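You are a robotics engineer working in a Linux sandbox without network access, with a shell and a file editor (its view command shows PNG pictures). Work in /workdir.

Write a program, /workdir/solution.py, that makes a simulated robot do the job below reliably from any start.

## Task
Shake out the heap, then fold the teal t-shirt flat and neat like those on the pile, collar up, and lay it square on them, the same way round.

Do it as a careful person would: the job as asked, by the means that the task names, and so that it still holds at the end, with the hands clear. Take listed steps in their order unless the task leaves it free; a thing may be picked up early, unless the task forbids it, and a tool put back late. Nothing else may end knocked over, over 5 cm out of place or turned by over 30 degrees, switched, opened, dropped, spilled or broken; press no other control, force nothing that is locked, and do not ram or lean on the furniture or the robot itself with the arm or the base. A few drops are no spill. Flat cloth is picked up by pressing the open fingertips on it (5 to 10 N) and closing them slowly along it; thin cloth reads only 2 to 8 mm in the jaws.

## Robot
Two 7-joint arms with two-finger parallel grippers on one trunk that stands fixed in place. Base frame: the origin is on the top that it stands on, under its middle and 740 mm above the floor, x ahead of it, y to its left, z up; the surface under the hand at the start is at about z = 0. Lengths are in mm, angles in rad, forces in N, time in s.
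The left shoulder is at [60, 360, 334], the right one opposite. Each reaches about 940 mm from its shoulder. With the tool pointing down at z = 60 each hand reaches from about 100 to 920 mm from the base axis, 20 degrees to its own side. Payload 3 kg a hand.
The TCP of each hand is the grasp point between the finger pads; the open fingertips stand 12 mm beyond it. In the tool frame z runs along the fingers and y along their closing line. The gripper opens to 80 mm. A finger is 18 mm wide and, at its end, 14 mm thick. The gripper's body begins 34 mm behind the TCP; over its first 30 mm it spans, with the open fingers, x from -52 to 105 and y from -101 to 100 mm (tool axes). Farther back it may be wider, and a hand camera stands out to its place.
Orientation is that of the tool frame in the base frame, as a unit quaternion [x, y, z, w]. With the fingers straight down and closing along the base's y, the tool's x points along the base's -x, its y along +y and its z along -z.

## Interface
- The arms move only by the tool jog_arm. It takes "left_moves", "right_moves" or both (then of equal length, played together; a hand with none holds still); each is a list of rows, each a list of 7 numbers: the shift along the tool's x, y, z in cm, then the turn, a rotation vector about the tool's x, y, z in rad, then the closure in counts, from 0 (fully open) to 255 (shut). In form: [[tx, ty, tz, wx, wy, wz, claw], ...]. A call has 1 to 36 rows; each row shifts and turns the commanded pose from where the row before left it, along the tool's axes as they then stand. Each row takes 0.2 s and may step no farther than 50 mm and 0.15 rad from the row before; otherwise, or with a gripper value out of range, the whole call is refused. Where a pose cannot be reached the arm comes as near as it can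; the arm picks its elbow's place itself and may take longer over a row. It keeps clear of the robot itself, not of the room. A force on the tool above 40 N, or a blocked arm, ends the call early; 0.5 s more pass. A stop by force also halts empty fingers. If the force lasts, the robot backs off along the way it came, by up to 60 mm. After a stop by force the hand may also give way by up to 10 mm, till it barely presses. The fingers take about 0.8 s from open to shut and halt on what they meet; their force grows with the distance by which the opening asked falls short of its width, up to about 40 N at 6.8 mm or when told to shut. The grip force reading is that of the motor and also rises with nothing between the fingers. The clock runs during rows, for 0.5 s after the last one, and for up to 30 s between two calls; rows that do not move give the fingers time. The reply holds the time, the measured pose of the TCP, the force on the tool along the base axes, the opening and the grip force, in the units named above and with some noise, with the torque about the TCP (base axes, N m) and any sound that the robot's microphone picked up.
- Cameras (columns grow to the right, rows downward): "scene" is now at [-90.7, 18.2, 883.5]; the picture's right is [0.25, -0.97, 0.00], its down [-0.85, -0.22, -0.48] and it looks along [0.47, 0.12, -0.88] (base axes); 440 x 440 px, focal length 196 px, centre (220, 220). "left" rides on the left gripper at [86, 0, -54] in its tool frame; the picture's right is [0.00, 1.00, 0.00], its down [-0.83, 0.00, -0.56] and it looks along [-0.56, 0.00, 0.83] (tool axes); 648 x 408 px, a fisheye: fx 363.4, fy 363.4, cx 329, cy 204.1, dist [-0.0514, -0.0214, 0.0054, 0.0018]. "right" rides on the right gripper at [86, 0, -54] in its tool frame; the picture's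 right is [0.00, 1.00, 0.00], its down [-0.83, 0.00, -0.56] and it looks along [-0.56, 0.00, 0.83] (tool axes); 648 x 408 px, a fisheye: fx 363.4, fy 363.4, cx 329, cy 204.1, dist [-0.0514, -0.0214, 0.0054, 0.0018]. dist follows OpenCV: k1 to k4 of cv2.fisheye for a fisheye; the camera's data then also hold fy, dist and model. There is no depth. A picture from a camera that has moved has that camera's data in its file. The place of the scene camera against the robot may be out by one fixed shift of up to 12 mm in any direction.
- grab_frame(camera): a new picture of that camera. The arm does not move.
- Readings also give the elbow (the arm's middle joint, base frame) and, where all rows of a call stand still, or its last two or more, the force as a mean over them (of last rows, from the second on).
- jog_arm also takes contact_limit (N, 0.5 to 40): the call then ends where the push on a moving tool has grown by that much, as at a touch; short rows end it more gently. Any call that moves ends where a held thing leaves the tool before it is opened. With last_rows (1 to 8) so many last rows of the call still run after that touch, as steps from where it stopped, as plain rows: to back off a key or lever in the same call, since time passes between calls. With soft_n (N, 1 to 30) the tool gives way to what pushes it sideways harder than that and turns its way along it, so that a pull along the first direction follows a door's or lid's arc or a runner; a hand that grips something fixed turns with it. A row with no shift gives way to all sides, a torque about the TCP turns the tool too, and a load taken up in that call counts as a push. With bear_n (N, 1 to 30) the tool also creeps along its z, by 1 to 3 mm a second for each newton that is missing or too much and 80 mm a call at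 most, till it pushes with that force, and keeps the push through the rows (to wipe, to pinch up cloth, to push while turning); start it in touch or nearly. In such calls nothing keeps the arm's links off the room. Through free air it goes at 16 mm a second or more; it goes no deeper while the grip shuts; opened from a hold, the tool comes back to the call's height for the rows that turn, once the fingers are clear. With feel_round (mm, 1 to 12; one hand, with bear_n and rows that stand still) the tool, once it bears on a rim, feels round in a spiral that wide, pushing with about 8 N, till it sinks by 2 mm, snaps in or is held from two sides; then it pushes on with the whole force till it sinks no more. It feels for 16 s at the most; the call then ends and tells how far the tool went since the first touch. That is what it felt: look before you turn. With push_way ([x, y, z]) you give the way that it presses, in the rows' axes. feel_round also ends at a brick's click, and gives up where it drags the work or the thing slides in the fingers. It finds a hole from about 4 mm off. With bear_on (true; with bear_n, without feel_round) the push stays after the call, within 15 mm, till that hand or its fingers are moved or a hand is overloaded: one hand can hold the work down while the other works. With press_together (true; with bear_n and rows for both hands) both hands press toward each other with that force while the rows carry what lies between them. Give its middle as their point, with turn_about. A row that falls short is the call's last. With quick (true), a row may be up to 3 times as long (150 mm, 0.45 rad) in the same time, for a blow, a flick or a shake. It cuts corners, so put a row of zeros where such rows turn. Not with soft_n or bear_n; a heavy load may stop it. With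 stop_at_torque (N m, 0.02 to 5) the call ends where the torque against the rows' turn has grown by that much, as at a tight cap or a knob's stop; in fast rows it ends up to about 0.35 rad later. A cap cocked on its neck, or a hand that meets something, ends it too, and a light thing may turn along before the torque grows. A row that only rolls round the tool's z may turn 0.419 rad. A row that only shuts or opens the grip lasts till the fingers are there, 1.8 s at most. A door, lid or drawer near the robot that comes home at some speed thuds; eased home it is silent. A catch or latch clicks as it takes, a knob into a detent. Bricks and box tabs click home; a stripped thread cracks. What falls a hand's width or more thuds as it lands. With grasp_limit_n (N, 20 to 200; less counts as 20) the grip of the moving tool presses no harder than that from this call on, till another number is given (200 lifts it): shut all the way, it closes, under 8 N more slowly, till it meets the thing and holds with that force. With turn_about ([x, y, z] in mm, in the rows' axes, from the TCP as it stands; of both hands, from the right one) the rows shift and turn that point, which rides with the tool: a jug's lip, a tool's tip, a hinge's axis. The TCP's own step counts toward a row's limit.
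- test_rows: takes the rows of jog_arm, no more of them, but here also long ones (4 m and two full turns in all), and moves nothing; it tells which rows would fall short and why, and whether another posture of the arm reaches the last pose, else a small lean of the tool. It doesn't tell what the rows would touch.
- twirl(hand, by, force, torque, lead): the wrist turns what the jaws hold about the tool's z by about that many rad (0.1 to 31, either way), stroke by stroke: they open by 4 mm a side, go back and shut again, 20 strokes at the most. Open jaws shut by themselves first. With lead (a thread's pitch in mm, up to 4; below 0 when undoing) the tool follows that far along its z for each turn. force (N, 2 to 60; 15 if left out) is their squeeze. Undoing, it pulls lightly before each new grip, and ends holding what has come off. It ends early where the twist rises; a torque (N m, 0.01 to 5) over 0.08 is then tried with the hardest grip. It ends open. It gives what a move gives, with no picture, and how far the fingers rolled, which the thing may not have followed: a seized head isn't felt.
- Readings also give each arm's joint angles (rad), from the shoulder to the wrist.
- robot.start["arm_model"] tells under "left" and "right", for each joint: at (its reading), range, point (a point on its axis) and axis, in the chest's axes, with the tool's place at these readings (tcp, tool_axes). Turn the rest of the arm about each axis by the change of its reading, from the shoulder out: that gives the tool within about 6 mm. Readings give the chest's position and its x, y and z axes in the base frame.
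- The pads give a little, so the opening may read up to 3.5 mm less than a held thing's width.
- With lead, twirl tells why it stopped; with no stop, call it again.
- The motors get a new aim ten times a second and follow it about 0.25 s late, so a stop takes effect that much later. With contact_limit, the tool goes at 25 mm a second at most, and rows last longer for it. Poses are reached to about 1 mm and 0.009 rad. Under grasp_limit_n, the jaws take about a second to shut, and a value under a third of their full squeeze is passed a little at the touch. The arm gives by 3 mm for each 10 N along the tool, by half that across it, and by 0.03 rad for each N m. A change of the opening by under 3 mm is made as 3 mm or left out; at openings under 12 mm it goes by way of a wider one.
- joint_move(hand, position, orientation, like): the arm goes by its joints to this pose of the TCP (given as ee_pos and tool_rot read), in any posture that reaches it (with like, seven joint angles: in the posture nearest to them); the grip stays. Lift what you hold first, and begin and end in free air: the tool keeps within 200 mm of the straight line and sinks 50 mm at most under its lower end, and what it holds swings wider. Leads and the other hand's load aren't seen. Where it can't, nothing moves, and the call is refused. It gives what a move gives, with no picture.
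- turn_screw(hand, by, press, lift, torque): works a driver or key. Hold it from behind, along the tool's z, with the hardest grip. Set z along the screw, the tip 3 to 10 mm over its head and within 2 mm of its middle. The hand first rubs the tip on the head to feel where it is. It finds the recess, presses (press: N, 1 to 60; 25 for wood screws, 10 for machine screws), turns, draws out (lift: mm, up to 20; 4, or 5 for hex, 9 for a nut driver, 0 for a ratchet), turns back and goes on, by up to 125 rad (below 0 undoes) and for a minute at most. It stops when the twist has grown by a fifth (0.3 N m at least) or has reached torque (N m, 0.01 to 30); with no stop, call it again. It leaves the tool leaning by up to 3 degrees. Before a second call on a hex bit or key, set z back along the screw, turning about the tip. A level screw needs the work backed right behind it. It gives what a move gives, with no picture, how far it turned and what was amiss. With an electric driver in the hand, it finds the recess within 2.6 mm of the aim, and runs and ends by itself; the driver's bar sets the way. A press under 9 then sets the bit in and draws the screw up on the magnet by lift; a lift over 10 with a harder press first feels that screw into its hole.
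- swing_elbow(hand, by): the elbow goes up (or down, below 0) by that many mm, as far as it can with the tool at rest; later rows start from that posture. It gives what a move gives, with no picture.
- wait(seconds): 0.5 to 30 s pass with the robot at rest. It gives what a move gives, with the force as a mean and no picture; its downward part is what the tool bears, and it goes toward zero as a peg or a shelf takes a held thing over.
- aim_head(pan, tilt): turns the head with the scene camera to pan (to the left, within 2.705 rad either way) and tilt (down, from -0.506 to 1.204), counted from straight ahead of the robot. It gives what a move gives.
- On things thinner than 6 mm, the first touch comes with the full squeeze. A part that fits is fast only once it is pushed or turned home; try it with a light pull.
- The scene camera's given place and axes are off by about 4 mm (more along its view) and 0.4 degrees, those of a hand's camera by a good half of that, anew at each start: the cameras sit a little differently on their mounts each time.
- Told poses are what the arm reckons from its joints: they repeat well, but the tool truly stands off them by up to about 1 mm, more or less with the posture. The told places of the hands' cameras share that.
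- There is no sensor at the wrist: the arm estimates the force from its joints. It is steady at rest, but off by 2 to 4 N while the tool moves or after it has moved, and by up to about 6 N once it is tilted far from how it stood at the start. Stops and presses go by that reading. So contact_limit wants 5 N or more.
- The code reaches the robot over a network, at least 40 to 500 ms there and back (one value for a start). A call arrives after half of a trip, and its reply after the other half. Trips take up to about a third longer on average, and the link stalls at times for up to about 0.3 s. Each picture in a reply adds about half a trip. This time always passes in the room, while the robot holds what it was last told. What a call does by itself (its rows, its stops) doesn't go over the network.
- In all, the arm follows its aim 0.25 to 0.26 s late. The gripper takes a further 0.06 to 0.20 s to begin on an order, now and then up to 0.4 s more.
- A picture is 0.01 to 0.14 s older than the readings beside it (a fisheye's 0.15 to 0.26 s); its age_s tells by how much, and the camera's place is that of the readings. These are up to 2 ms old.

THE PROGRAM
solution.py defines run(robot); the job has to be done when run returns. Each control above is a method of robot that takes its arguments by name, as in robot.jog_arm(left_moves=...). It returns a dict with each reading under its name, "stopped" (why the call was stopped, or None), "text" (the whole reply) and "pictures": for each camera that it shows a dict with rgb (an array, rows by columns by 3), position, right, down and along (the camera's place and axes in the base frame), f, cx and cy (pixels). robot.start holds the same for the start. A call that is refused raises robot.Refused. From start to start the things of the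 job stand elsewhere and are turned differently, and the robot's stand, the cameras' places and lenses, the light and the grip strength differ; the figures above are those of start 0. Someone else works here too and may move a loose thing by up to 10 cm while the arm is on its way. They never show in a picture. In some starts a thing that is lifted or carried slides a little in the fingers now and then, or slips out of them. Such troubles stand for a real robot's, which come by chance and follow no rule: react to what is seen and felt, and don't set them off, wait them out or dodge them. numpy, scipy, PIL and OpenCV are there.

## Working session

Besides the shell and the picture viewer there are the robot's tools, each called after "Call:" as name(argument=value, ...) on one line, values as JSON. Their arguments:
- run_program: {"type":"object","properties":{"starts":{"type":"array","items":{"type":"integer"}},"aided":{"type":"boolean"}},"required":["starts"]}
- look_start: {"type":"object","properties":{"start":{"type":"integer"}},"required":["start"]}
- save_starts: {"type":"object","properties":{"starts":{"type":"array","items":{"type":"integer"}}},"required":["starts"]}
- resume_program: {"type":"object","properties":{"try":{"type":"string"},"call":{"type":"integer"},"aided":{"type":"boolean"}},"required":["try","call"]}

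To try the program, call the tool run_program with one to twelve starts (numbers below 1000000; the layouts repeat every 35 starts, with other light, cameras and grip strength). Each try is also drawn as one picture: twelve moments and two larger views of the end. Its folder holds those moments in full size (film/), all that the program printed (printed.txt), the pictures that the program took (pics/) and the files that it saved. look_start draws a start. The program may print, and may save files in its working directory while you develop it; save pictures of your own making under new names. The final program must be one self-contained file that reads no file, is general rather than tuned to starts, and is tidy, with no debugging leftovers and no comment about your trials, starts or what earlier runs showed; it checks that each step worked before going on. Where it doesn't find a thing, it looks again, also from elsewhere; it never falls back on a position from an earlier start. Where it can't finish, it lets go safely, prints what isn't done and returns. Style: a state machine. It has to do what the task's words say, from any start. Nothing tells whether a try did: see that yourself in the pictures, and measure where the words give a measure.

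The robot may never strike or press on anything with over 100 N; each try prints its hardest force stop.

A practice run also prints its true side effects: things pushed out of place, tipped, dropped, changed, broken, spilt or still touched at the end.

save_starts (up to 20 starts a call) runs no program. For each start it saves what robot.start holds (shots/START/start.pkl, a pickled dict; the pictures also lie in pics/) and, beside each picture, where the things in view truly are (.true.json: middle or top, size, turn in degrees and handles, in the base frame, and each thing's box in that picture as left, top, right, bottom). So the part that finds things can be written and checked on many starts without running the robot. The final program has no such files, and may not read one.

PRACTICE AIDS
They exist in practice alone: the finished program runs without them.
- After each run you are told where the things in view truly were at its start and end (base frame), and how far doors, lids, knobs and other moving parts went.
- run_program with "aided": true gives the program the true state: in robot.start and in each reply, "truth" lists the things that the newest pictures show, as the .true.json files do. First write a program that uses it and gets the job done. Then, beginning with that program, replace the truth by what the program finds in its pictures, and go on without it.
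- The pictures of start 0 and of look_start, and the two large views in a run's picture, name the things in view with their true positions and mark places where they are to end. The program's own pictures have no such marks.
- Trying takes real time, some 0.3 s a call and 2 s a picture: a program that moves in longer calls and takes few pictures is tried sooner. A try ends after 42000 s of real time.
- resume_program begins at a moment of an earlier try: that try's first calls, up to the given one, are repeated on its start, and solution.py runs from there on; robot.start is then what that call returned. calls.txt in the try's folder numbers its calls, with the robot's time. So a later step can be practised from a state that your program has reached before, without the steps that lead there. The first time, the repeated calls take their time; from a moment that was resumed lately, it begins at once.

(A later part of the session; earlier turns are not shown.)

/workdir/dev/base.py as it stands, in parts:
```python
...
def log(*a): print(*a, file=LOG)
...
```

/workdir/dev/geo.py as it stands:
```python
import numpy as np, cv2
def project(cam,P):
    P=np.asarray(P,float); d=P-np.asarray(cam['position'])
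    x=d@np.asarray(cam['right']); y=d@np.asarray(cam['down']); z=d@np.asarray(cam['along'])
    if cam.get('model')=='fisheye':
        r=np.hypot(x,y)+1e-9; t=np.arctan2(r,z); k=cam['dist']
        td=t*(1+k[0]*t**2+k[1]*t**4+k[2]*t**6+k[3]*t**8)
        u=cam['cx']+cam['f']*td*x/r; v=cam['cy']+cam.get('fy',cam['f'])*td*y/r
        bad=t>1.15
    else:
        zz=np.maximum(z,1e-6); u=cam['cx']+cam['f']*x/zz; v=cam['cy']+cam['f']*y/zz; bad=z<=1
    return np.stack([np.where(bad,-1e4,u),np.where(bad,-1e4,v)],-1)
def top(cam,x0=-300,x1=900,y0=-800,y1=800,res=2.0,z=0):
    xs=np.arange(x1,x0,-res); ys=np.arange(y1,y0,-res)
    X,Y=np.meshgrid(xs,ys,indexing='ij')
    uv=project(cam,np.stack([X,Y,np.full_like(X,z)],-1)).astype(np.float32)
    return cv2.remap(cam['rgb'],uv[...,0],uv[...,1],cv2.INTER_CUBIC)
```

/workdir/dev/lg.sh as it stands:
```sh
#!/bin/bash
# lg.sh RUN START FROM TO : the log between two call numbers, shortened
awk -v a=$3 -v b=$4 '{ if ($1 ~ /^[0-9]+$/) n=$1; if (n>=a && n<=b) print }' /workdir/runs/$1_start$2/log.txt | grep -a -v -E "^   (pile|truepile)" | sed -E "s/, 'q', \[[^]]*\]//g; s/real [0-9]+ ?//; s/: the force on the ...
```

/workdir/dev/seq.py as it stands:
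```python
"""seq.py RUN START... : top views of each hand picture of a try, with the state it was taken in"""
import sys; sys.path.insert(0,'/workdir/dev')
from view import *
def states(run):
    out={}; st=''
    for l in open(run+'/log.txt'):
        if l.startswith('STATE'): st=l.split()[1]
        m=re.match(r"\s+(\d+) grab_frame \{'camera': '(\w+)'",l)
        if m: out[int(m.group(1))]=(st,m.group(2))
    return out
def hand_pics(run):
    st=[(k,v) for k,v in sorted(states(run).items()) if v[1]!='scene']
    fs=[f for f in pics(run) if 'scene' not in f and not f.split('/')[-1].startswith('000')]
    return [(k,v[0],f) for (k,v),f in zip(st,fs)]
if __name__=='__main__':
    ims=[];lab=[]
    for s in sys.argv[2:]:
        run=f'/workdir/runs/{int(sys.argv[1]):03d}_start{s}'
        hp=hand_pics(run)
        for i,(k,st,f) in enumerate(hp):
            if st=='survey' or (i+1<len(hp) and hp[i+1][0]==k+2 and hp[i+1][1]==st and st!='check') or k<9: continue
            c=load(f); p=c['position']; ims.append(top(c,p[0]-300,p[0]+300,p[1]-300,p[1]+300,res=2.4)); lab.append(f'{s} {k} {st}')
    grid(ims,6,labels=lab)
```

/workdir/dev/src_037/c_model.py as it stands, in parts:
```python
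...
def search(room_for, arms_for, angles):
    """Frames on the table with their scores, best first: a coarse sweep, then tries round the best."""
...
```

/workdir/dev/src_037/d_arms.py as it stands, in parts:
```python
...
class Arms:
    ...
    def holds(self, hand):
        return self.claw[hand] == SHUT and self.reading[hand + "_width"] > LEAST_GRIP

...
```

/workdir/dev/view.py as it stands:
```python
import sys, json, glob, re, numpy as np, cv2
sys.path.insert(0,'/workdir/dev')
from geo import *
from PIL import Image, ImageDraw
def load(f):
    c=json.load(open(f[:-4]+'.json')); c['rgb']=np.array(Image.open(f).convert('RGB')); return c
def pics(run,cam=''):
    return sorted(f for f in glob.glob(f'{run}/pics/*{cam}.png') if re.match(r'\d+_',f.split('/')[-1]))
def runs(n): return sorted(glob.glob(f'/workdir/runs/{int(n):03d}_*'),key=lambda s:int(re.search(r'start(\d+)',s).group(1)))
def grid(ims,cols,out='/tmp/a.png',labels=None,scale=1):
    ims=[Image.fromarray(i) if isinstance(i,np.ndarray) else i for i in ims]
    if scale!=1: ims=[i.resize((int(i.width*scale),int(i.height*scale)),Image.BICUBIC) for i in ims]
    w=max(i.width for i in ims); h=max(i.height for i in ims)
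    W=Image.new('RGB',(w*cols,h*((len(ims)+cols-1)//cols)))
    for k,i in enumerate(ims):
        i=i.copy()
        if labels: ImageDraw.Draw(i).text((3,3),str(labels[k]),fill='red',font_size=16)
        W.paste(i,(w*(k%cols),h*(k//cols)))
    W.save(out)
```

View /tmp/a.png

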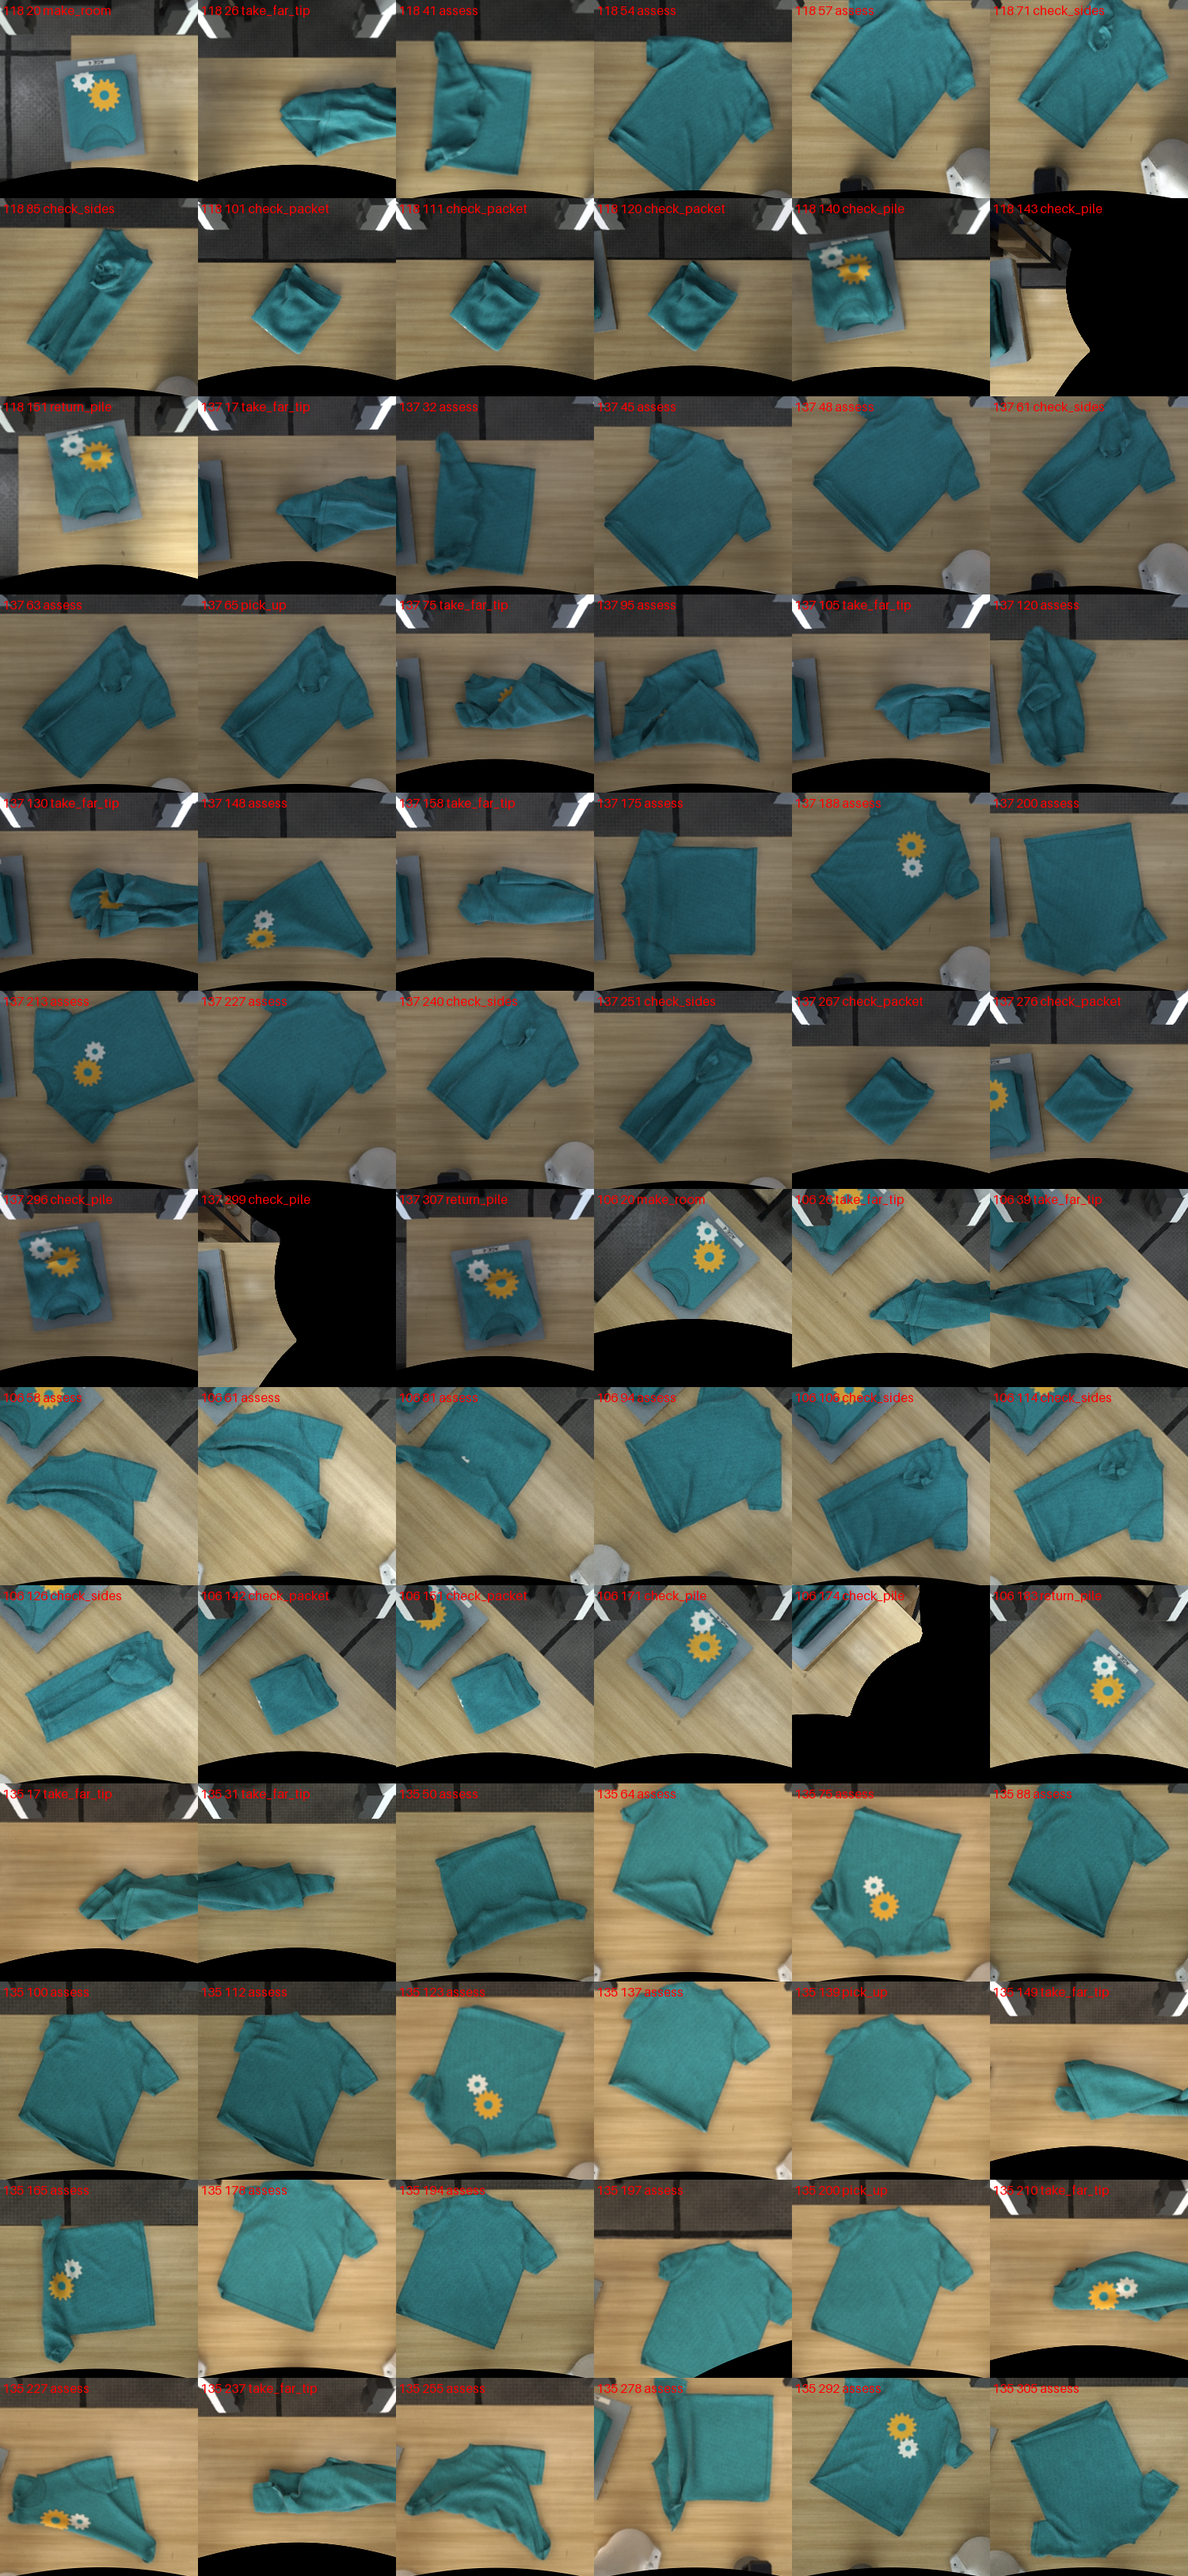

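```bash
cd /workdir && dev/lg.sh 037 137 44 66 170 | grep -v " jog "; echo; dev/lg.sh 037 135 0 205 150 | grep -a -v -E " jog [0-9]+ t [0-9.]+ \(|joint_move|grab_frame" | cut -c1-170
```

```text
 44 joint_move {'hand': 'right', 'position': [469.2, -147.2, 514.6], 'like': [0.479550069746426, 0.0, 0.0, 2.6, -0.1, 0.3, 0.479550069746426], 'orientation': [0.0, 0.9747
 45 grab_frame {'camera': 'right'} 
 47 joint_move {'hand': 'right', 'position': [345.5, -114.4, 513.8], 'like': [0.7104119330850898, 0.0, 0.0, 2.6, -0.1, 0.3, 0.7104119330850898], 'orientation': [0.0, 0.97
 48 grab_frame {'camera': 'right'} 
 sleeve [316. 241.]
 sleeve [ 315. -208.]
 hold [-5.67] {'left': ([428.64, -81.01, 23. , -2.34, 0. , 0. ]), 'right': ([ 328.72, -184.7 , 23. , 0.8 , 0. , 0. ])}
 hold [14.52] {'left': ([277.59, 56.23, 16. , -2.34, -0. , -0. ]), 'right': ([185.99, -38.81, 16. , 0.8 , -0. , -0. ])}
 hold [37.9] {'left': ([335.99, 111.06, 16. , -0.77, 0. , 0. ]), 'right': ([604.46, -65.75, 16. , 2.37, 0. , 0. ])}
 hold [-2.16] {'left': ([133.36, -99.19, 16. , -0.77, 0.4 , 0. ]), 'right': ([ 319.94, -360.96, 16. , -0.77, 0.4 , 0. ])}
 sleeve [316. 241.]
 sleeve [ 315. -208.]
STATE fold_side call 48 t 166.6 
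 sleeve [316. 241.]
 hold [37.96] {'left': ([337.02, 109.24, 16. , -0.77, 0. , 0. ]), 'right': ([613.71, -36.46, 16. , 2.37, 0. , 0. ])}
 50 test_rows every row is in reach
STATE check_sides call 57 t 195.3 
 59 grab_frame {'camera': 'right'} 
 61 grab_frame {'camera': 'right'} 
 sides [1] [[75, 75, 66, 64, 61], [159, 163, 170, 234, 189]] collar [[432, 44], [427, -41]]
STATE assess call 61 t 203.0 
 63 grab_frame {'camera': 'right'} 
STATE pick_up call 63 t 205.5 
 65 grab_frame {'camera': 'right'} 
 hold [38.5] {'right': ([283.76, 59.59, 16. , 0.08, 0. , 0. ])}

STATE survey call 0 t 0.0 
 2 aim_head {'pan': 0.0, 'tilt': 0.95}
 search [227.61 84.91 -0.53] 18.3 cpu 10.1
STATE pick_up call 5 t 7.7 
 hold [39.45] {'right': ([414.8 , 39.41, 16. , 0.79, 0. , 0. ])}
 10 jog 36 t 34.2 stopped in row 20 (right hand)('r', [414, 40, 18], 39.9, [0, 0, 2]) 
STATE make_room call 11 t 42.3 
 search [227.61 84.91 -0.53] 18.3 cpu 8.1
STATE shake call 11 t 42.3 
 search [420. 140. -1.57] 50.0 cpu 0.9
 hold [38.35] {'right': ([420. , 140. , 610. , 3.14, 0.3 , 0.42])}
STATE take_far_tip call 15 t 65.5 
 hold [37.82] {'left': ([379.77, 79.96, 18. , 0.2 , 0. , 0. ]), 'right': ([ 423.2, -261.9, 131.3, 0. , 0. , 0. ])}
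 20 jog 36 t 78.1 stopped in row 25 (left hand)('l', [380, 80, 17], 39.9, [0, 1, 3]) 
STATE spread call 21 t 86.0 
 search [ 441.86 -190.64 1.59] 23.6 cpu 1.1
 hold [38.88] {'left': ([531.06, 4.52, 323. , -0.56, 0. , 0. ]), 'right': ([ 308.79, -301.1 , 323. , 2.39, 0. , 0. ])}
 23 jog 1 t 93.3 stopped in row 1 (right hand): the held thing left the tool('l', [662, -213, 378], 3.0, [0, -1, 0]) ('r', [221, -220, 379], 0.0, [1, 
TROUBLE stopped in row 1 (right hand): the held thing left the tool
STATE recover call 23 t 93.3 
STATE make_room call 25 t 95.7 
 search [227.61 84.91 -0.53] 18.3 cpu 8.1
STATE shake call 25 t 95.7 
 search [ 420. -140. 1.57] 50.0 cpu 0.9
 hold [38.42] {'left': ([ 420. , -140. , 610. , -3.14, 0.3 , -0.42])}
STATE take_far_tip call 29 t 119.6 
 hold [38.27] {'left': ([419.6, 261. , 130.4, 0. , 0. , 0. ]), 'right': ([ 454.09, -129.82, 18. , 0.06, 0. , 0. ])}
 34 jog 36 t 132.8 stopped in row 23 (right hand)('r', [455, -131, 18], 39.9, [0, 0, 3]) 
STATE spread call 35 t 140.9 
 search [539.29 5.38 3.56] 11.1 cpu 1.1
 hold [27.2] {'left': ([446.4 , 240.13, 323. , -2.99, 0. , 0. ]), 'right': ([ 542.13, -153.66, 323. , 0.21, 0.4 , 0. ])}
STATE assess call 47 t 166.9 
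 sleeve [284. 221.]
 sleeve [ 305. -206.]
STATE turn_over call 50 t 174.4 
 chose [230.79 80.92 -0.49] 17.9 {'left': ([478.37, 99.49, 16. , -0.49, 0.2 , 0. ]), 'right': ([ 572.13, -167.75, 16. , 1.87, 0. , 0. ])}
 53 jog 36 t 190.7 stopped in row 24 (right hand)('l', [479, 98, 16], 29.7, [0, 0, 1]) ('r', [572, -167, 15], 30.3, [-1, 0, 2]) 
 54 jog 36 t 192.8 stopped in row 7 (left hand)('l', [480, 98, 16], 29.7, [0, 1, 1]) 
STATE assess call 59 t 214.8 
 sleeve [250. 198.]
 sleeve [ 288. -228.]
STATE turn_over call 64 t 222.7 
 search [ 549.87 -106.04 2.9 ] 16.2 cpu 5.7
 hold [14.89] {'left': ([296.79, 211.12, 16. , -1.9 , 0.4 , 0. ]), 'right': ([175.93, -50.41, 16. , 1.24, 0. , 0. ])}
 67 jog 36 t 240.7 stopped in row 17 (right hand)('l', [297, 211, 19], 29.7, [0, -1, 2]) ('r', [176, -51, 16], 30.0, [-2, 0, 2]) 
 68 jog 36 t 242.8 stopped in row 7 (left hand)('l', [297, 211, 19], 29.4, [0, 0, 3]) 
STATE assess call 73 t 261.0 
 sleeve [306. 238.]
 sleeve [ 304. -173.]
STATE turn_over call 75 t 265.2 
 chose [201.41 49.54 -0.38] 15.7 {'left': ([579.71, 32.68, 16. , 1.22, 0.4 , 0. ]), 'right': ([ 513.45, -247.07, 16. , 1.22, 0. , 0. ])}
 78 jog 36 t 280.7 stopped in row 27 (right hand)('l', [578, 32, 17], 30.0, [-1, -1, 3]) ('r', [514, -248, 15], 30.0, [-1, 0, 3]) 
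 79 jog 36 t 283.5 stopped in row 10 (left hand)('l', [579, 32, 17], 30.0, [-1, -1, 2]) 
STATE assess call 84 t 306.9 
 sleeve [293. 175.]
 sleeve [ 303. -237.]
 hold [19.43] {'left': ([459.29, 88.22, 23. , 1.19, 0.4 , 0. ]), 'right': ([405.67, -45.42, 23. , 1.19, -0.17, 0. ])}
 hold [-25.24] {'left': ([267.72, 158.61, 16. , -1.95, 0. , 0. ]), 'right': ([218.57, 36.1 , 16. , 1.19, -0.16, -0. ])}
 hold [38.27] {'left': ([616.47, 168.47, 16. , -0.38, 0. , 0. ]), 'right': ([301.22, 231.37, 16. , 2.76, 0. , 0. ])}
 hold [30.16] {'left': ([192.5 , -39.63, 16. , -0.38, 0.4 , 0. ]), 'right': ([ 463.81, -212.05, 16. , 2.76, -0.09, 0. ])}
 sleeve [293. 175.]
 sleeve [ 303. -237.]
STATE brush_sleeve call 88 t 312.3 
 sleeve [293. 175.]
 sleeve [ 303. -237.]
 hold [34.91] {'left': ([575.48, 39.45, 19. , -1.7 , -0.17, -0. ]), 'right': ([ 521.46, -122.05, 16. , 1.19, -0.17, 0. ])}
 93 test_rows every row is in reach
 95 jog 36 t 327.6 stopped in row 22 (right hand)('r', [522, -123, 16], 30.6, [0, 1, 3]) 
STATE assess call 98 t 335.4 
 sleeve [293. 174.]
 sleeve [ 308. -232.]
 hold [19.43] {'left': ([456.92, 86.21, 23. , 1.18, 0.4 , 0. ]), 'right': ([401.55, -46.72, 23. , 1.18, -0.17, 0. ])}
 hold [-27.7] {'left': ([266.3 , 159.11, 16. , -1.97, 0. , 0. ]), 'right': ([215.54, 37.26, 16. , 1.18, -0.08, -0. ])}
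 hold [38.29] {'left': ([615.14, 164.38, 16. , -0.39, 0. , 0. ]), 'right': ([300.75, 231.43, 16. , 2.75, 0. , 0. ])}
 hold [30.18] {'left': ([188.47, -38.12, 16. , -0.39, 0.4 , 0. ]), 'right': ([ 457.48, -214.1 , 16. , 2.75, -0.07, 0. ])}
 sleeve [293. 174.]
 sleeve [ 308. -232.]
STATE brush_sleeve call 100 t 340.2 
 sleeve [293. 174.]
 sleeve [ 308. -232.]
 hold [35.68] {'left': ([572.46, 35.91, 19. , -1.72, -0.17, -0. ]), 'right': ([ 516.32, -124.86, 16. , 1.18, 0. , 0. ])}
 105 test_rows every row is in reach
 107 jog 36 t 357.1 stopped in row 24 (right hand)('r', [515, -125, 15], 36.0, [-1, 0, 2]) 
STATE assess call 110 t 364.5 
 sleeve [290. 180.]
 sleeve [ 304. -239.]
 hold [19.43] {'left': ([455.29, 91.98, 23. , 1.2 , 0.4 , 0. ]), 'right': ([402.9 , -42.15, 23. , 1.2 , -0.17, 0. ])}
 hold [-32.46] {'left': ([263.09, 160.61, 16. , -1.94, 0. , 0. ]), 'right': ([215.06, 37.66, 16. , 1.2 , -0.08, -0. ])}
 hold [38.26] {'left': ([611.73, 173.66, 16. , -0.37, 0. , 0. ]), 'right': ([295.92, 233.67, 16. , 2.77, 0. , 0. ])}
 hold [30.14] {'left': ([189.68, -38.32, 16. , -0.37, 0.4 , 0. ]), 'right': ([ 462.56, -208.24, 16. , 2.77, -0.09, 0. ])}
STATE turn_over call 112 t 368.7 
 search [ 559.5 -124.77 2.92] 20.3 cpu 6.0
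 hold [19.62] {'left': ([314.69, 221.04, 16. , -1.94, 0.4 , 0. ]), 'right': ([178.88, -36.88, 16. , 1.2 , 0. , 0. ])}
 115 jog 36 t 387.9 stopped in row 19 (left hand)('l', [316, 221, 18], 30.0, [0, -1, 4]) ('r', [179, -37, 16], 30.3, [-1, 0, 2]) 
 116 jog 36 t 390.2 stopped in row 8 (right hand)('r', [179, -36, 16], 30.3, [-2, 0, 3]) 
STATE assess call 121 t 409.3 
 sleeve [318. 235.]
 sleeve [ 296. -208.]
STATE turn_over call 123 t 412.8 
 chose [230.79 80.92 -0.49] 17.9 {'left': ([584.56, 11.62, 16. , -1.12, 0.4 , 0. ]), 'right': ([ 517.82, -267.96, 16. , 1.23, 0. , 0. ])}
 126 jog 36 t 427.0 stopped in row 23 (left hand)('l', [585, 12, 17], 30.0, [0, 0, 2]) ('r', [518, -268, 15], 30.3, [-1, 0, 2]) 
 127 jog 36 t 429.1 stopped in row 7 (right hand)('r', [518, -267, 15], 30.3, [-1, 0, 3]) 
STATE assess call 132 t 456.5 
 sleeve [245. 183.]
 sleeve [ 281. -235.]
STATE pick_up call 137 t 464.7 
 hold [39.1] {'right': ([ 432.72, -224.37, 16. , -0.05, 0. , 0. ])}
 142 jog 36 t 479.4 stopped in row 24 (right hand)('r', [433, -223, 15], 39.9, [-1, 1, 3]) 
STATE make_room call 143 t 482.8 
 search [227.61 84.91 -0.53] 18.3 cpu 8.6
STATE shake call 143 t 482.8 
 search [438.5 155.19 -1.64] 48.9 cpu 1.0
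 hold [38.35] {'right': ([438.5 , 155.19, 610. , 3.07, 0.32, 0.51])}
STATE take_far_tip call 147 t 507.8 
 hold [38.08] {'left': ([405.29, 134.8 , 18. , -0.05, 0. , 0. ]), 'right': ([ 410.1 , -242.8 , 128.4 , -0.07, 0. , 0. ])}
 152 jog 36 t 520.8 stopped in row 22 (left hand)('l', [406, 134, 17], 39.9, [0, 0, 3]) 
STATE spread call 153 t 529.0 
 search [ 441.86 -190.64 1.59] 23.6 cpu 1.1
 hold [38.89] {'left': ([549.85, 24.64, 323. , -0.76, 0. , 0. ]), 'right': ([ 297.03, -280.41, 323. , 2.37, 0. , 0. ])}
STATE assess call 163 t 551.0 
 sleeve [303. 228.]
 sleeve [ 275. -191.]
STATE turn_over call 165 t 555.5 
 chose [230.79 80.92 -0.49] 17.9 {'left': ([ 624.29, -146.21, 16. , -2.25, 0.2 , 0. ]), 'right': ([ 342.13, -183.19, 16. , 0.11, 0. , 0. ])}
 168 jog 36 t 572.6 stopped in row 27 (right hand)('l', [624, -147, 16], 24.3, [1, -1, 2]) ('r', [341, -184, 15], 30.0, [0, 0, 4]) 
 169 jog 36 t 575.1 stopped in row 9 (left hand)('l', [623, -147, 16], 29.7, [2, -1, 1]) 
STATE assess call 174 t 599.5 
 sleeve [290. 201.]
 sleeve [ 322. -226.]
 hold [19.42] {'left': ([447.61, 80.44, 23. , 1.17, 0.4 , 0. ]), 'right': ([391.74, -52.28, 23. , 1.17, -0.17, 0. ])}
 hold [-31.35] {'left': ([257.26, 154.06, 16. , -1.97, 0. , 0. ]), 'right': ([206.05, 32.41, 16. , 1.17, -0.07, -0. ])}
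 hold [38.29] {'left': ([606.12, 158.02, 16. , -0.4 , 0. , 0. ]), 'right': ([291.99, 226.25, 16. , 2.74, 0. , 0. ])}
 hold [30.16] {'left': ([178.69, -42.88, 16. , -0.4 , 0.4 , 0. ]), 'right': ([ 447.05, -219.86, 16. , 2.74, -0.05, 0. ])}
STATE turn_over call 178 t 605.4 
 search [ 525.85 -148.64 2.71] -4.3 cpu 6.8
 hold [-10.06] {'left': ([275.83, 203.21, 16. , -1.97, 0.4 , 0. ]), 'right': ([180.7 , -44.99, 16. , 1.17, 0. , 0. ])}
 181 jog 36 t 625.5 stopped in row 23 (left hand)('l', [276, 204, 17], 30.3, [0, -1, 4]) ('r', [181, -45, 15], 30.3, [0, 1, 3]) 
 182 jog 36 t 627.6 stopped in row 7 (right hand)('r', [181, -45, 15], 30.3, [0, 1, 4]) 
 183 jog 8 t 629.7 stopped in row 5 (left hand)(the readings are from after the stop)('l', [276, 202, 17], 20.1, [1, 0, 3]) ('r', [181, -45, 15], 20.1
 185 jog 15 t 637.2 stopped in row 2 (left hand): the arm was blocked (arm near the robot's body)('l', [272, 201, 64], 2.4, [0, 0, 0]) ('r', [176, -46
TROUBLE stopped in row 2 (left hand): the arm was blocked (arm near the robot's body)
STATE recover call 185 t 637.2 
 187 jog 4 t 639.7 stopped in row 1 (left hand): the arm was blocked (arm near the robot's body)('l', [272, 201, 65], 39.6, [0, -1, -1]) ('r', [176, -
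TROUBLE stopped in row 1 (left hand): the arm was blocked (arm near the robot's body)
STATE recover call 187 t 639.7 
STATE assess call 191 t 652.3 
 sleeve [292. 206.]
 sleeve [ 324. -222.]
 hold [16.5] {'left': ([422.63, 84.17, 23. , 1.19, 0.4 , 0. ]), 'right': ([369.1 , -49.51, 23. , 1.19, -0.17, 0. ])}
 hold [-56.] {'left': ([181.95, 31.9 , 16. , -1.95, 0.2 , 0. ]), 'right': ([231.03, 154.44, 16. , 4.33, -0.35, 0. ])}
 hold [34.34] {'left': ([579.77, 164.51, 16. , -0.38, 0. , 0. ]), 'right': ([264.48, 227.22, 16. , 2.76, 0. , 0. ])}
 hold [13.78] {'left': ([155.92, -43.85, 16. , -0.38, 0.4 , 0. ]), 'right': ([ 427.33, -216.1 , 16. , -0.38, 0. , 0. ])}
STATE turn_over call 197 t 666.4 
 search [453.95 -55.75 2.27] -30.1 cpu 8.0
 hold [-27.97] {'left': ([154.58, -40.76, 16. , -1.95, -0.05, -0. ]), 'right': ([254.17, 225.25, 16. , 1.19, 0.4 , 0. ])}
STATE pick_up call 197 t 666.4 
 hold [38.77] {'right': ([269.11, 215.37, 16. , 0.49, 0. , 0. ])}
 203 jog 36 t 694.8 stopped in row 24 (right hand)('r', [269, 216, 15], 39.9, [0, 0, 2]) 
STATE make_room call 204 t 702.7 
 search [227.05 71.77 -0.42] 16.3 cpu 9.4
STATE shake call 204 t 702.7 
 search [420. 140. -1.57] 50.0 cpu 1.0
 hold [38.78] {'right': ([420. , 140. , 610. , 0. , -0.3 , -0.42])}
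```

```bash
cd /workdir && cat dev/places.py dev/base.py | head -60; cat > dev/aims.py <<'EOF'
"""planned place of each chest-down turn-over against the frame that assess then found"""
import re,glob,sys,numpy as np
np.set_printoptions(precision=2,suppress=True,linewidth=160)
D=[]
for run in sys.argv[1:]:
  for d in sorted(glob.glob(f'/workdir/runs/{run}_start*')):
    plan=None; st=None; holds=[]
    for l in open(d+'/log.txt',errors='ignore'):
        if l.startswith('STATE'):
            st=l.split()[1]; holds=[]
            if st=='turn_over': plan=None
        m=re.match(r'\s+chose \[([^\]]*)\] (\S+)',l)
        if m and st=='turn_over': plan=np.array(m.group(1).split(),float); sc=float(m.group(2))
        m=re.match(r'\s+hold \[([^\]]*)\]',l)
        if m: holds.append(round(float(m.group(1).split()[0])))
        m=re.search(r'frame \[([^\]]*)\]',l)
        if m and st=='assess' and plan is not None:
            f=np.array(m.group(1).split(),float); o=f[:2]-plan[:2]; c,s=np.cos(plan[2]),np.sin(plan[2])
            e=np.array([o[0]*c+o[1]*s,-o[0]*s+o[1]*c,(f[2]-plan[2]+np.pi)%(2*np.pi)-np.pi])
            if abs(e[2])<0.6: D.append(e); print(d.split('/')[-1],plan.round(2),sc,e,holds)
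            plan=None
D=np.array(D); print(np.median(D,0),D.std(0))
EOF
python3 dev/aims.py 035 036 037
```

```text
import sys,os; sys.path.insert(0,'/workdir/dev')
from mock import Mock,W,sym,HALF
from view import grid,cv2
from armdata import *
import geo
np.set_printoptions(precision=2,suppress=True)
out=sys.argv[1]; ims=[];lab=[]
for i in map(int,sys.argv[2:]):
    m=Mock(i); job=Job(m)
    try: job.survey()
    except Exception as e: print(i,repr(e)); continue
    F,S=job.places; f=F[:1]
    print(i,'A'*(job.aside is not None),'place',f[0].round(2),'edge %.0f score %.0f fit %.0f hem %.0f fold %.0f'%(job.room_at(W(f[0],sym(HALF))).min(),S[0],job.fit(f,FLAT_OUTLINE)[0],job.hem_slack(f)[0],job.folding_slack(f)[0]),flush=True)
    im=geo.top(m.start['pictures']['scene'],-200,900,-700,800,res=5).copy()
    px=lambda p:np.stack([(800-p[...,1])/5,(900-p[...,0])/5],-1).round().astype(np.int32)
    cv2.polylines(im,[px(W(f[0],sym(HALF)))],True,(255,0,0),1)
    cv2.polylines(im,[px(job.table.outline(job.room>0))],True,(0,0,255),1)
    ims.append(im); lab.append(f'{i} {S[0]:.0f}')
grid(ims,5,out=out,labels=lab)
import time, os, json
import numpy as np
import cv2
from scipy.spatial.transform import Rotation as Rot

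HANDS = ("left", "right")
LOG = open("log.txt", "w", buffering=1)
def log(*a): print(*a, file=LOG)
def down(yaw=0.0): return Rot.from_euler("z", yaw) * Rot.from_quat([0, 1, 0, 0])
def counts(mm): return int(round(255 * (1 - mm / 80)))
def wrap(a, p=np.pi): return (a + p / 2) % p - p / 2
def unit(v): return np.asarray(v, float) / np.linalg.norm(v)
def ang(v): return np.arctan2(v[1], v[0])
def at(p, z): return np.array([p[0], p[1], z], float)
def shirt(r): return [t for t in r["truth"] if t["name"] == "teal t-shirt"][0]

class Arms:
    def __init__(self, robot):
        self.robot = robot
        self.last = robot.start
        self.claw = {h: counts(max(0, min(80, robot.start[h + "_width"]))) if robot.start[h + "_width"] > 15 else 255 for h in HANDS}
        self.aim = {h: Rot.from_quat(self.last[h + "_tool_rot"]) for h in HANDS}
    def pos(self, h): return np.array(self.last[h + "_ee_pos"], float)
    def rot(self, h): return self.aim[h]
    def width(self, h): return self.last[h + "_width"]
    def force(self, h): return np.array(self.last[h + "_force"], float)
    def play(self, paths, **kw):
        n = len(next(iter(paths.values())))
        prev = {h: self.pos(h) for h in paths}
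        for i in range(0, n, 36):
            t = time.time(); rows = {}
            for h, path in paths.items():
                p, r = prev[h], self.aim[h]; rows[h] = []
                for q, s, c in path[i:i + 36]:
                    rows[h].append([float(v) for v in (*(r.inv().apply(np.asarray(q) - p) / 10), *(r.inv() * s).as_rotvec(), c)])
                    p, r = np.asarray(q, float), s
                prev[h], self.aim[h], self.claw[h] = p, r, c
            self.last = self.robot.jog_arm(**{h + "_moves": r for h, r in rows.items()}, **kw)
            log("  jog", len(rows[h]), "real %.0f" % (time.time()-t), "t", self.last["time"], self.last["stopped"], [(h, prev[h].round().tolist(), self.last[h+"_ee_pos"], self.last[h+"_width"], self.last[h+"_force"]) for h in rows])
            extra = [k for k in self.last if k not in self.robot.start and "joints allow" not in k and k != "truth"]
            if extra: log("   ", {k: self.last[k] for k in extra})
036_start100 [197.58  28.04  -0.44] 20.2 [ 8.41 11.75 -0.02] [17, 22, 36, 23]
036_start102 [193.35  26.53  -0.35] 8.7 [-1.98 11.67 -0.11] []
036_start102 [196.44  24.44  -0.34] 9.1 [-4.4  14.27 -0.12] [2, 17, 35, 14]
036_start71 [317.25 206.51  -1.09] 1.0 [-14.82  -0.92   0.03] [17, 3, 25, 0]
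036_start72 [320.   200.    -1.14] -10.9 [-16.58   8.99  -0.04] [13, -2, 27, -13]
036_start73 [203.75  48.19  -0.33] 23.6 [27.38 18.04 -0.2 ] []
036_start73 [206.95  52.45  -0.36] 23.3 [35.96  2.88 -0.17] [22, 25, 38, 32]
036_start73 [228.09  48.04  -0.36] 24.3 [14.71 -1.94 -0.15] []
036_start73 [219.25  50.19  -0.23] 23.0 [14.36 -8.6  -0.37] []
036_start75 [240.42  30.03  -0.56] 22.0 [-13.37   2.13   0.04] [25, 25, 38, 30]
036_start75 [223.26  29.54  -0.51] 23.7 [-10.38  -7.16  -0.04] []
036_start76 [214.63  37.89  -0.47] 26.0 [12.45 -2.7  -0.02] [24, 24, 38, 30]
036_start77 [274.85 116.32  -0.44] 26.3 [20.01 26.02  0.  ] [25, 29, 36, 38]
036_start78 [197.49  41.54  -0.3 ] 5.3 [22.57 -6.85 -0.19] [-7, 23, 36, 26]
036_start79 [258.98  11.32  -0.45] 14.7 [-14.35  -4.85   0.  ] [20, 23, 17, 35]
036_start80 [251.08   3.37  -0.48] 9.5 [-7.5   3.8  -0.01] [10, 23, 17, 33]
036_start83 [158.62  29.86  -0.31] -5.3 [16.12  7.24 -0.2 ] [-11, 10, 33, -8]
037_start135 [230.79  80.92  -0.49] 17.9 [-1.92  4.66  0.16] []
037_start135 [201.41  49.54  -0.38] 15.7 [11.02 59.9   0.  ] [19, -25, 38, 30]
037_start135 [230.79  80.92  -0.49] 17.9 [ 9.66 11.22  0.12] []
037_start135 [230.79  80.92  -0.49] 17.9 [-14.99  10.36   0.09] [19, -31, 38, 30]
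037_start135 [188.3   29.02  -0.27] 15.2 [21.68 -4.93 -0.29] []
037_start137 [233.31   2.08  -0.75] 7.1 [-15.63   3.99  -0.02] [-6, 15, 38, -2]
037_start137 [237.23  -2.27  -0.73] 7.4 [-19.07   1.6   -0.05] []
037_start137 [233.31   2.08  -0.75] 7.1 [-9.16 11.87  0.01] [6, 15, 38, 14]
037_start84 [289.3  118.06  -0.55] 25.5 [-1.7   4.57 -0.03] []
037_start84 [276.95 126.39  -0.49] 27.8 [8.37 1.52 0.03] [27, 30, 36, 38]
037_start84 [217.2   56.94  -0.47] 25.3 [47.17 98.95 -0.04] [26, 24, 36, 38]
037_start85 [249.06  44.75  -0.54] 21.5 [-6.34  0.73  0.01] [19, 25, 38, 32]
037_start85 [245.38  34.6   -0.54] 22.0 [-19.43  -1.26   0.03] [24, 25, 37, 30]
037_start86 [260.   120.    -0.59] 25.9 [23.48 21.41  0.07] [26, 23, 20, 38]
037_start86 [217.83  47.56  -0.5 ] 24.9 [17.76 85.3  -0.16] []
037_start86 [210.12  46.4   -0.37] 27.1 [36.14 86.86 -0.13] [27, 26, 21, 35]
037_start87 [258.45 110.98  -0.52] 25.6 [17.21 23.39  0.  ] []
037_start88 [267.88  23.61  -0.63] 17.2 [-2.71 -4.63  0.03] [17, 20, 38, 35]
037_start91 [309.1  259.86  -0.97] 13.0 [-14.94 -11.82  -0.04] []
037_start91 [309.1  259.86  -0.97] 13.0 [-1.07  0.13  0.01] [19, 4, 36, 12]
037_start91 [309.95 257.08  -0.98] 8.2 [  8.89 -10.85   0.03] [20, 0, 36, 11]
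037_start96 [214.46  61.5   -0.62] 5.9 [  8.29 185.75  -0.43] [18, 3, 39, 23]
[ 8.29  3.99 -0.02] [16.91 37.68  0.12]
```

```bash
cd /workdir && sed -n 1,200p dev/mock.py | cut -c1-200 | head -120; cat dev/armdata.py | head -20
```

```text
"""Kinematic stand-in with synthetic pictures, to catch program errors before a real try."""
import sys, os, pickle, json, runpy, inspect, numpy as np, cv2
sys.path.insert(0,'/workdir/dev')
from kin import *
import geo
SG={'left':1,'right':1}
class Refused(Exception): pass
def W(F,pts):
    pts=np.array(pts,float); c,s=np.cos(F[2]),np.sin(F[2]); return F[:2]+pts@np.array([[c,s],[-s,c]])
def sym(h): return list(h)+[(a,-b) for a,b in h[::-1]]
HALF=[(0,156),(250,156),(250,195),(325,225),(385,150),(412,70),(432,50),(418,0)]
if os.environ.get("SHORT"): HALF=[(0,156),(250,156),(255,160),(325,162),(385,150),(412,70),(432,50),(418,0)]
FOLDED=[(0,84),(405,96),(412,70),(432,50),(418,0)]
class Mock:
    Refused=Refused
    def __init__(s,i):
        s.start=pickle.load(open(f'/workdir/shots/{i}/start.pkl','rb'))
        T=json.load(open(f'/workdir/shots/{i}/pics/000_scene.true.json'))['things']
        P=[t for t in T if t['name'].startswith('folded')]
        s.pile=np.array([*P[0]['centre'][:2],np.radians(P[0]['yaw']-90)]) if P else np.array([312,175,0.0])
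        if os.path.exists(f'/workdir/ov/{i}.pkl'): s.start['pictures']['scene']=pickle.load(open(f'/workdir/ov/{i}.pkl','rb'))
        s.bg=geo.top(s.start['pictures']['scene'],-300,1100,-900,900,res=2)
        f=s.bg.astype(float); m=cv2.dilate(((f[...,1]-f[...,0])>0.12*(f[...,1]+f[...,0])).astype(np.uint8),np.ones((15,15),np.uint8))
        c=T[0]['centre']; q=s.px(np.array(c[:2])); wood=np.median(s.bg[q[1]+70:q[1]+90,q[0]-20:q[0]+20].reshape(-1,3),0)
        k=np.zeros_like(m); cv2.circle(k,tuple(map(int,q)),95,1,-1); s.bg[(m>0)&(k>0)]=wood
        cv2.fillPoly(s.bg,[s.px(W(s.pile,sym([(-160,150),(165,150)])))],tuple(map(int,wood)))
        tip=np.array(T[0]['own_corners'][2][:2]); F=np.r_[c[:2],np.arctan2(*(tip-c[:2])[::-1])]
        s.shirt=W(F,[(130,0),(70,70),(0,85),(-100,40),(-90,-50),(0,-85),(70,-60)])
        s.p={h:np.array(s.start[h+'_ee_pos']) for h in ('left','right')}
        s.r={h:Rot.from_quat(s.start[h+'_tool_rot']) for h in s.p}
        s.q={h:np.array(s.start[h+'_joint angles']) for h in s.p}
        s.w={h:80. for h in s.p}; s.t=0; s.sides=[]; s.onpile=False
    def px(s,p): return np.stack([(900-p[...,1])/2,(1100-p[...,0])/2],-1).round().astype(np.int32)
    def reply(s):
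        d=dict(s.start); d['time']=round(s.t,1); d['pictures']={}
        for h in s.p:
            d[h+'_ee_pos']=s.p[h].round(1).tolist(); d[h+'_tool_rot']=s.r[h].as_quat().tolist(); d[h+'_width']=round(s.w[h]); d[h+'_joint angles']=s.q[h].tolist(); d[h+'_force']=[0,0,7]
        return d
    def jog_arm(s,left_moves=None,right_moves=None,quick=False,**kw):
        if 'contact_limit' in kw:
            h='left' if left_moves else 'right'; s.p[h]=s.p[h]-(0,0,5); return dict(s.reply(),stopped=f'stopped in row 3 ({h} hand): the force on the tool changed')
        if left_moves and right_moves: assert len(left_moves)==len(right_moves)
        for h,m in (('left',left_moves),('right',right_moves)):
            if not m: continue
            assert 1<=len(m)<=36; n=len(m); json.dumps(m); bad=0
            for row in m:
                k=3 if quick else 1
                assert np.linalg.norm(row[:3])<=5*k+1e-6 and np.linalg.norm(row[3:6])<=0.15*k+1e-6 and 0<=row[6]<=255,row
                s.p[h]=s.p[h]+s.r[h].apply(np.array(row[:3])*10); s.r[h]=s.r[h]*Rot.from_rotvec(row[3:6]); s.w[h]=max(3.,80*(1-row[6]/255))
                s.q[h],e,a=ik(h,s.p[h],s.r[h],s.q[h],it=12)
                if e>8 or a>0.05: bad=(s.p[h].round(),round(e),round(a,2),s.q[h].round(2))
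            if bad: print('!!! SHORT',h,bad)
        pinching=any(m and m[-1][6]==255 and m[0][6]<255 for m in (left_moves,right_moves))
        for fr in inspect.stack():
            L=fr.frame.f_locals; fn=fr.function
            if fn=='shake' and 'frames' in L: s.shirt=W(L['frames'][0],[(55,0),(110,60),(300,70),(400,10),(300,-60),(110,-70)])
            if fn=='spread' and 'frames' in L: s.shirt=W(L['frames'][0],sym([(0,156),(250,156),(260,215),(330,230),(345,50)]))
            if fn=='turn_over' and 'best' in L: s.F=L['frames'][L['best']]; s.shirt=W(s.F,sym(HALF)); s.sides=[]
            if fn=='fold_side' and 'sign' in L and pinching and L['sign'] not in s.sides:
                s.sides.append(L['sign']); a,b=(FOLDED if k in s.sides else HALF for k in (1,-1)); s.shirt=W(s.F,list(a)+[(x,-y) for x,y in b[::-1]])
            if fn=='fold_half' and pinching: s.shirt=W(s.F,sym([(206,90)]+FOLDED[1:]))
            if fn=='slide_board' and 'poses' in L and np.linalg.norm(s.p[L['hand']]-L['poses'][3][:3])<3: s.pile[:2]=L['goal'][:2]
            if fn=='carry' and pinching: s.shirt=None
        s.t+=0.2*n+0.8
        return s.reply()
    def grab_frame(s,camera):
        s.t+=0.3
        c=dict(s.start['pictures'][camera])
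        if camera!='scene':
            R=s.r[camera]; c.update(position=s.p[camera]+R.apply([86,0,-54]),right=R.apply([0,1,0]),down=R.apply([-.83,0,-.558]),along=R.apply([-.558,0,.83]))
        im=s.bg.copy(); eye=np.array(c['position']); up=lambda p,z: eye[:2]+(p-eye[:2])*eye[2]/(eye[2]-z)
        if s.shirt is not None: cv2.fillPoly(im,[s.px(up(s.shirt,5))],(45,115,120))
        z=40 if s.shirt is not None else 62
        cv2.fillPoly(im,[s.px(up(W(s.pile,sym([(-111,45),(-92,91),(108,91)])),z))],(45,115,120))
        cv2.circle(im,tuple(map(int,s.px(up(W(s.pile,[(50,-12)])[0],z+11)))),20,(220,160,50),-1)
        H,Wd=c['rgb'].shape[:2]; u,v=np.meshgrid((np.arange(Wd)-c['cx'])/c['f'],(np.arange(H)-c['cy'])/c.get('fy',c['f']))
        if camera!='scene':
            td=np.hypot(u,v)+1e-9; t=td.copy(); k=c['dist']
            for _ in range(8): t=td/(1+k[0]*t**2+k[1]*t**4+k[2]*t**6+k[3]*t**8)
            u,v=u/td*np.tan(t),v/td*np.tan(t)
        d=u[...,None]*np.array(c['right'])+v[...,None]*np.array(c['down'])+np.array(c['along'])
        P=eye+d*(eye[2]/np.maximum(-d[...,2:],1e-3))
        c['rgb']=cv2.remap(im,((900-P[...,1])/2).astype(np.float32),((1100-P[...,0])/2).astype(np.float32),cv2.INTER_LINEAR)
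        return dict(stopped=None,pictures={camera:c})
    def test_rows(s,left_moves=None,right_moves=None):
        text=''
        for h,m in (('left',left_moves),('right',right_moves)):
            if not m: continue
            assert 1<=len(m)<=36; json.dumps(m); p,r,q=s.p[h],s.r[h],s.q[h]; bad=None
            for row in m:
                d=r.apply(np.array(row[:3])*10)
                for k in range(3):
                    p=p+d/3; r=r*Rot.from_rotvec(np.array(row[3:6])/3); q,e,a=ik(h,p,r,q,it=12)
                    if e>8 or a>0.05: bad=(p.round(),round(e),round(a,2))
            if bad: text+=f'{h} hand would fall short {bad}; '
        return dict(stopped=None,text=text or 'every row is in reach')
    def aim_head(s,pan,tilt): s.t+=1; return s.reply()
    def joint_move(s,hand,position,orientation,like):
        s.p[hand]=np.array(position); s.r[hand]=Rot.from_quat(orientation); s.q[hand]=ik(hand,s.p[hand],s.r[hand],np.array(like)*SG[hand])[0]; s.t+=3; return s.reply()
    def swing_elbow(s,hand,by): return s.reply()
    def wait(s,seconds): s.t+=seconds; return s.reply()
if __name__=='__main__':
    for i in sys.argv[1:]:
        os.makedirs(f'/tmp/mock{i}',exist_ok=True); os.chdir(f'/tmp/mock{i}'); os.environ['START']=i; print(i,end=': ')
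        runpy.run_path('/workdir/solution.py')['run'](Mock(int(i)%35))
import sys,re,ast,glob,runpy; sys.path.insert(0,'/workdir/dev')
from kin import *
src=''.join(open(f'/workdir/src/{n}.py').read() for n in ('a_head','b_vision','c_model','d_arms','e_strokes','f_job'))
exec(src)
def data():
    D=[]
    for f in glob.glob('/workdir/runs/01[1-9]_*/log.txt'):
        st=''
        for l in open(f):
            if l.startswith('STATE'): st=l.split()[1]
            for m in re.finditer(r"\('(.)', (\[[^]]*\]), [\d.]+, \[[^]]*\], 'q', (\[[^]]*\])\)",l):
                h='left' if m.group(1)=='l' else 'right'; p=np.array(ast.literal_eval(m.group(2)),float); q=np.array(ast.literal_eval(m.group(3)))
                if p[2]<120: D.append((h,p,q,st,f))
    return D
if __name__=='__main__':
    print(np.round(M['left']['range'],2))
    rows=[]
    for h,p,q,st,f in data():
        x,R,P,A=fk(h,q)
        X,Y=R[:,0],R[:,1]; lean=np.arcsin(X[2]); pose=np.r_[x,np.arctan2(-X[1],-X[0]),lean,np.arcsin(-Y[2]/np.cos(lean))]
```

```bash
cd /workdir && python3 dev/seq.py 037 91 84 89
```

```text
(no output)
```

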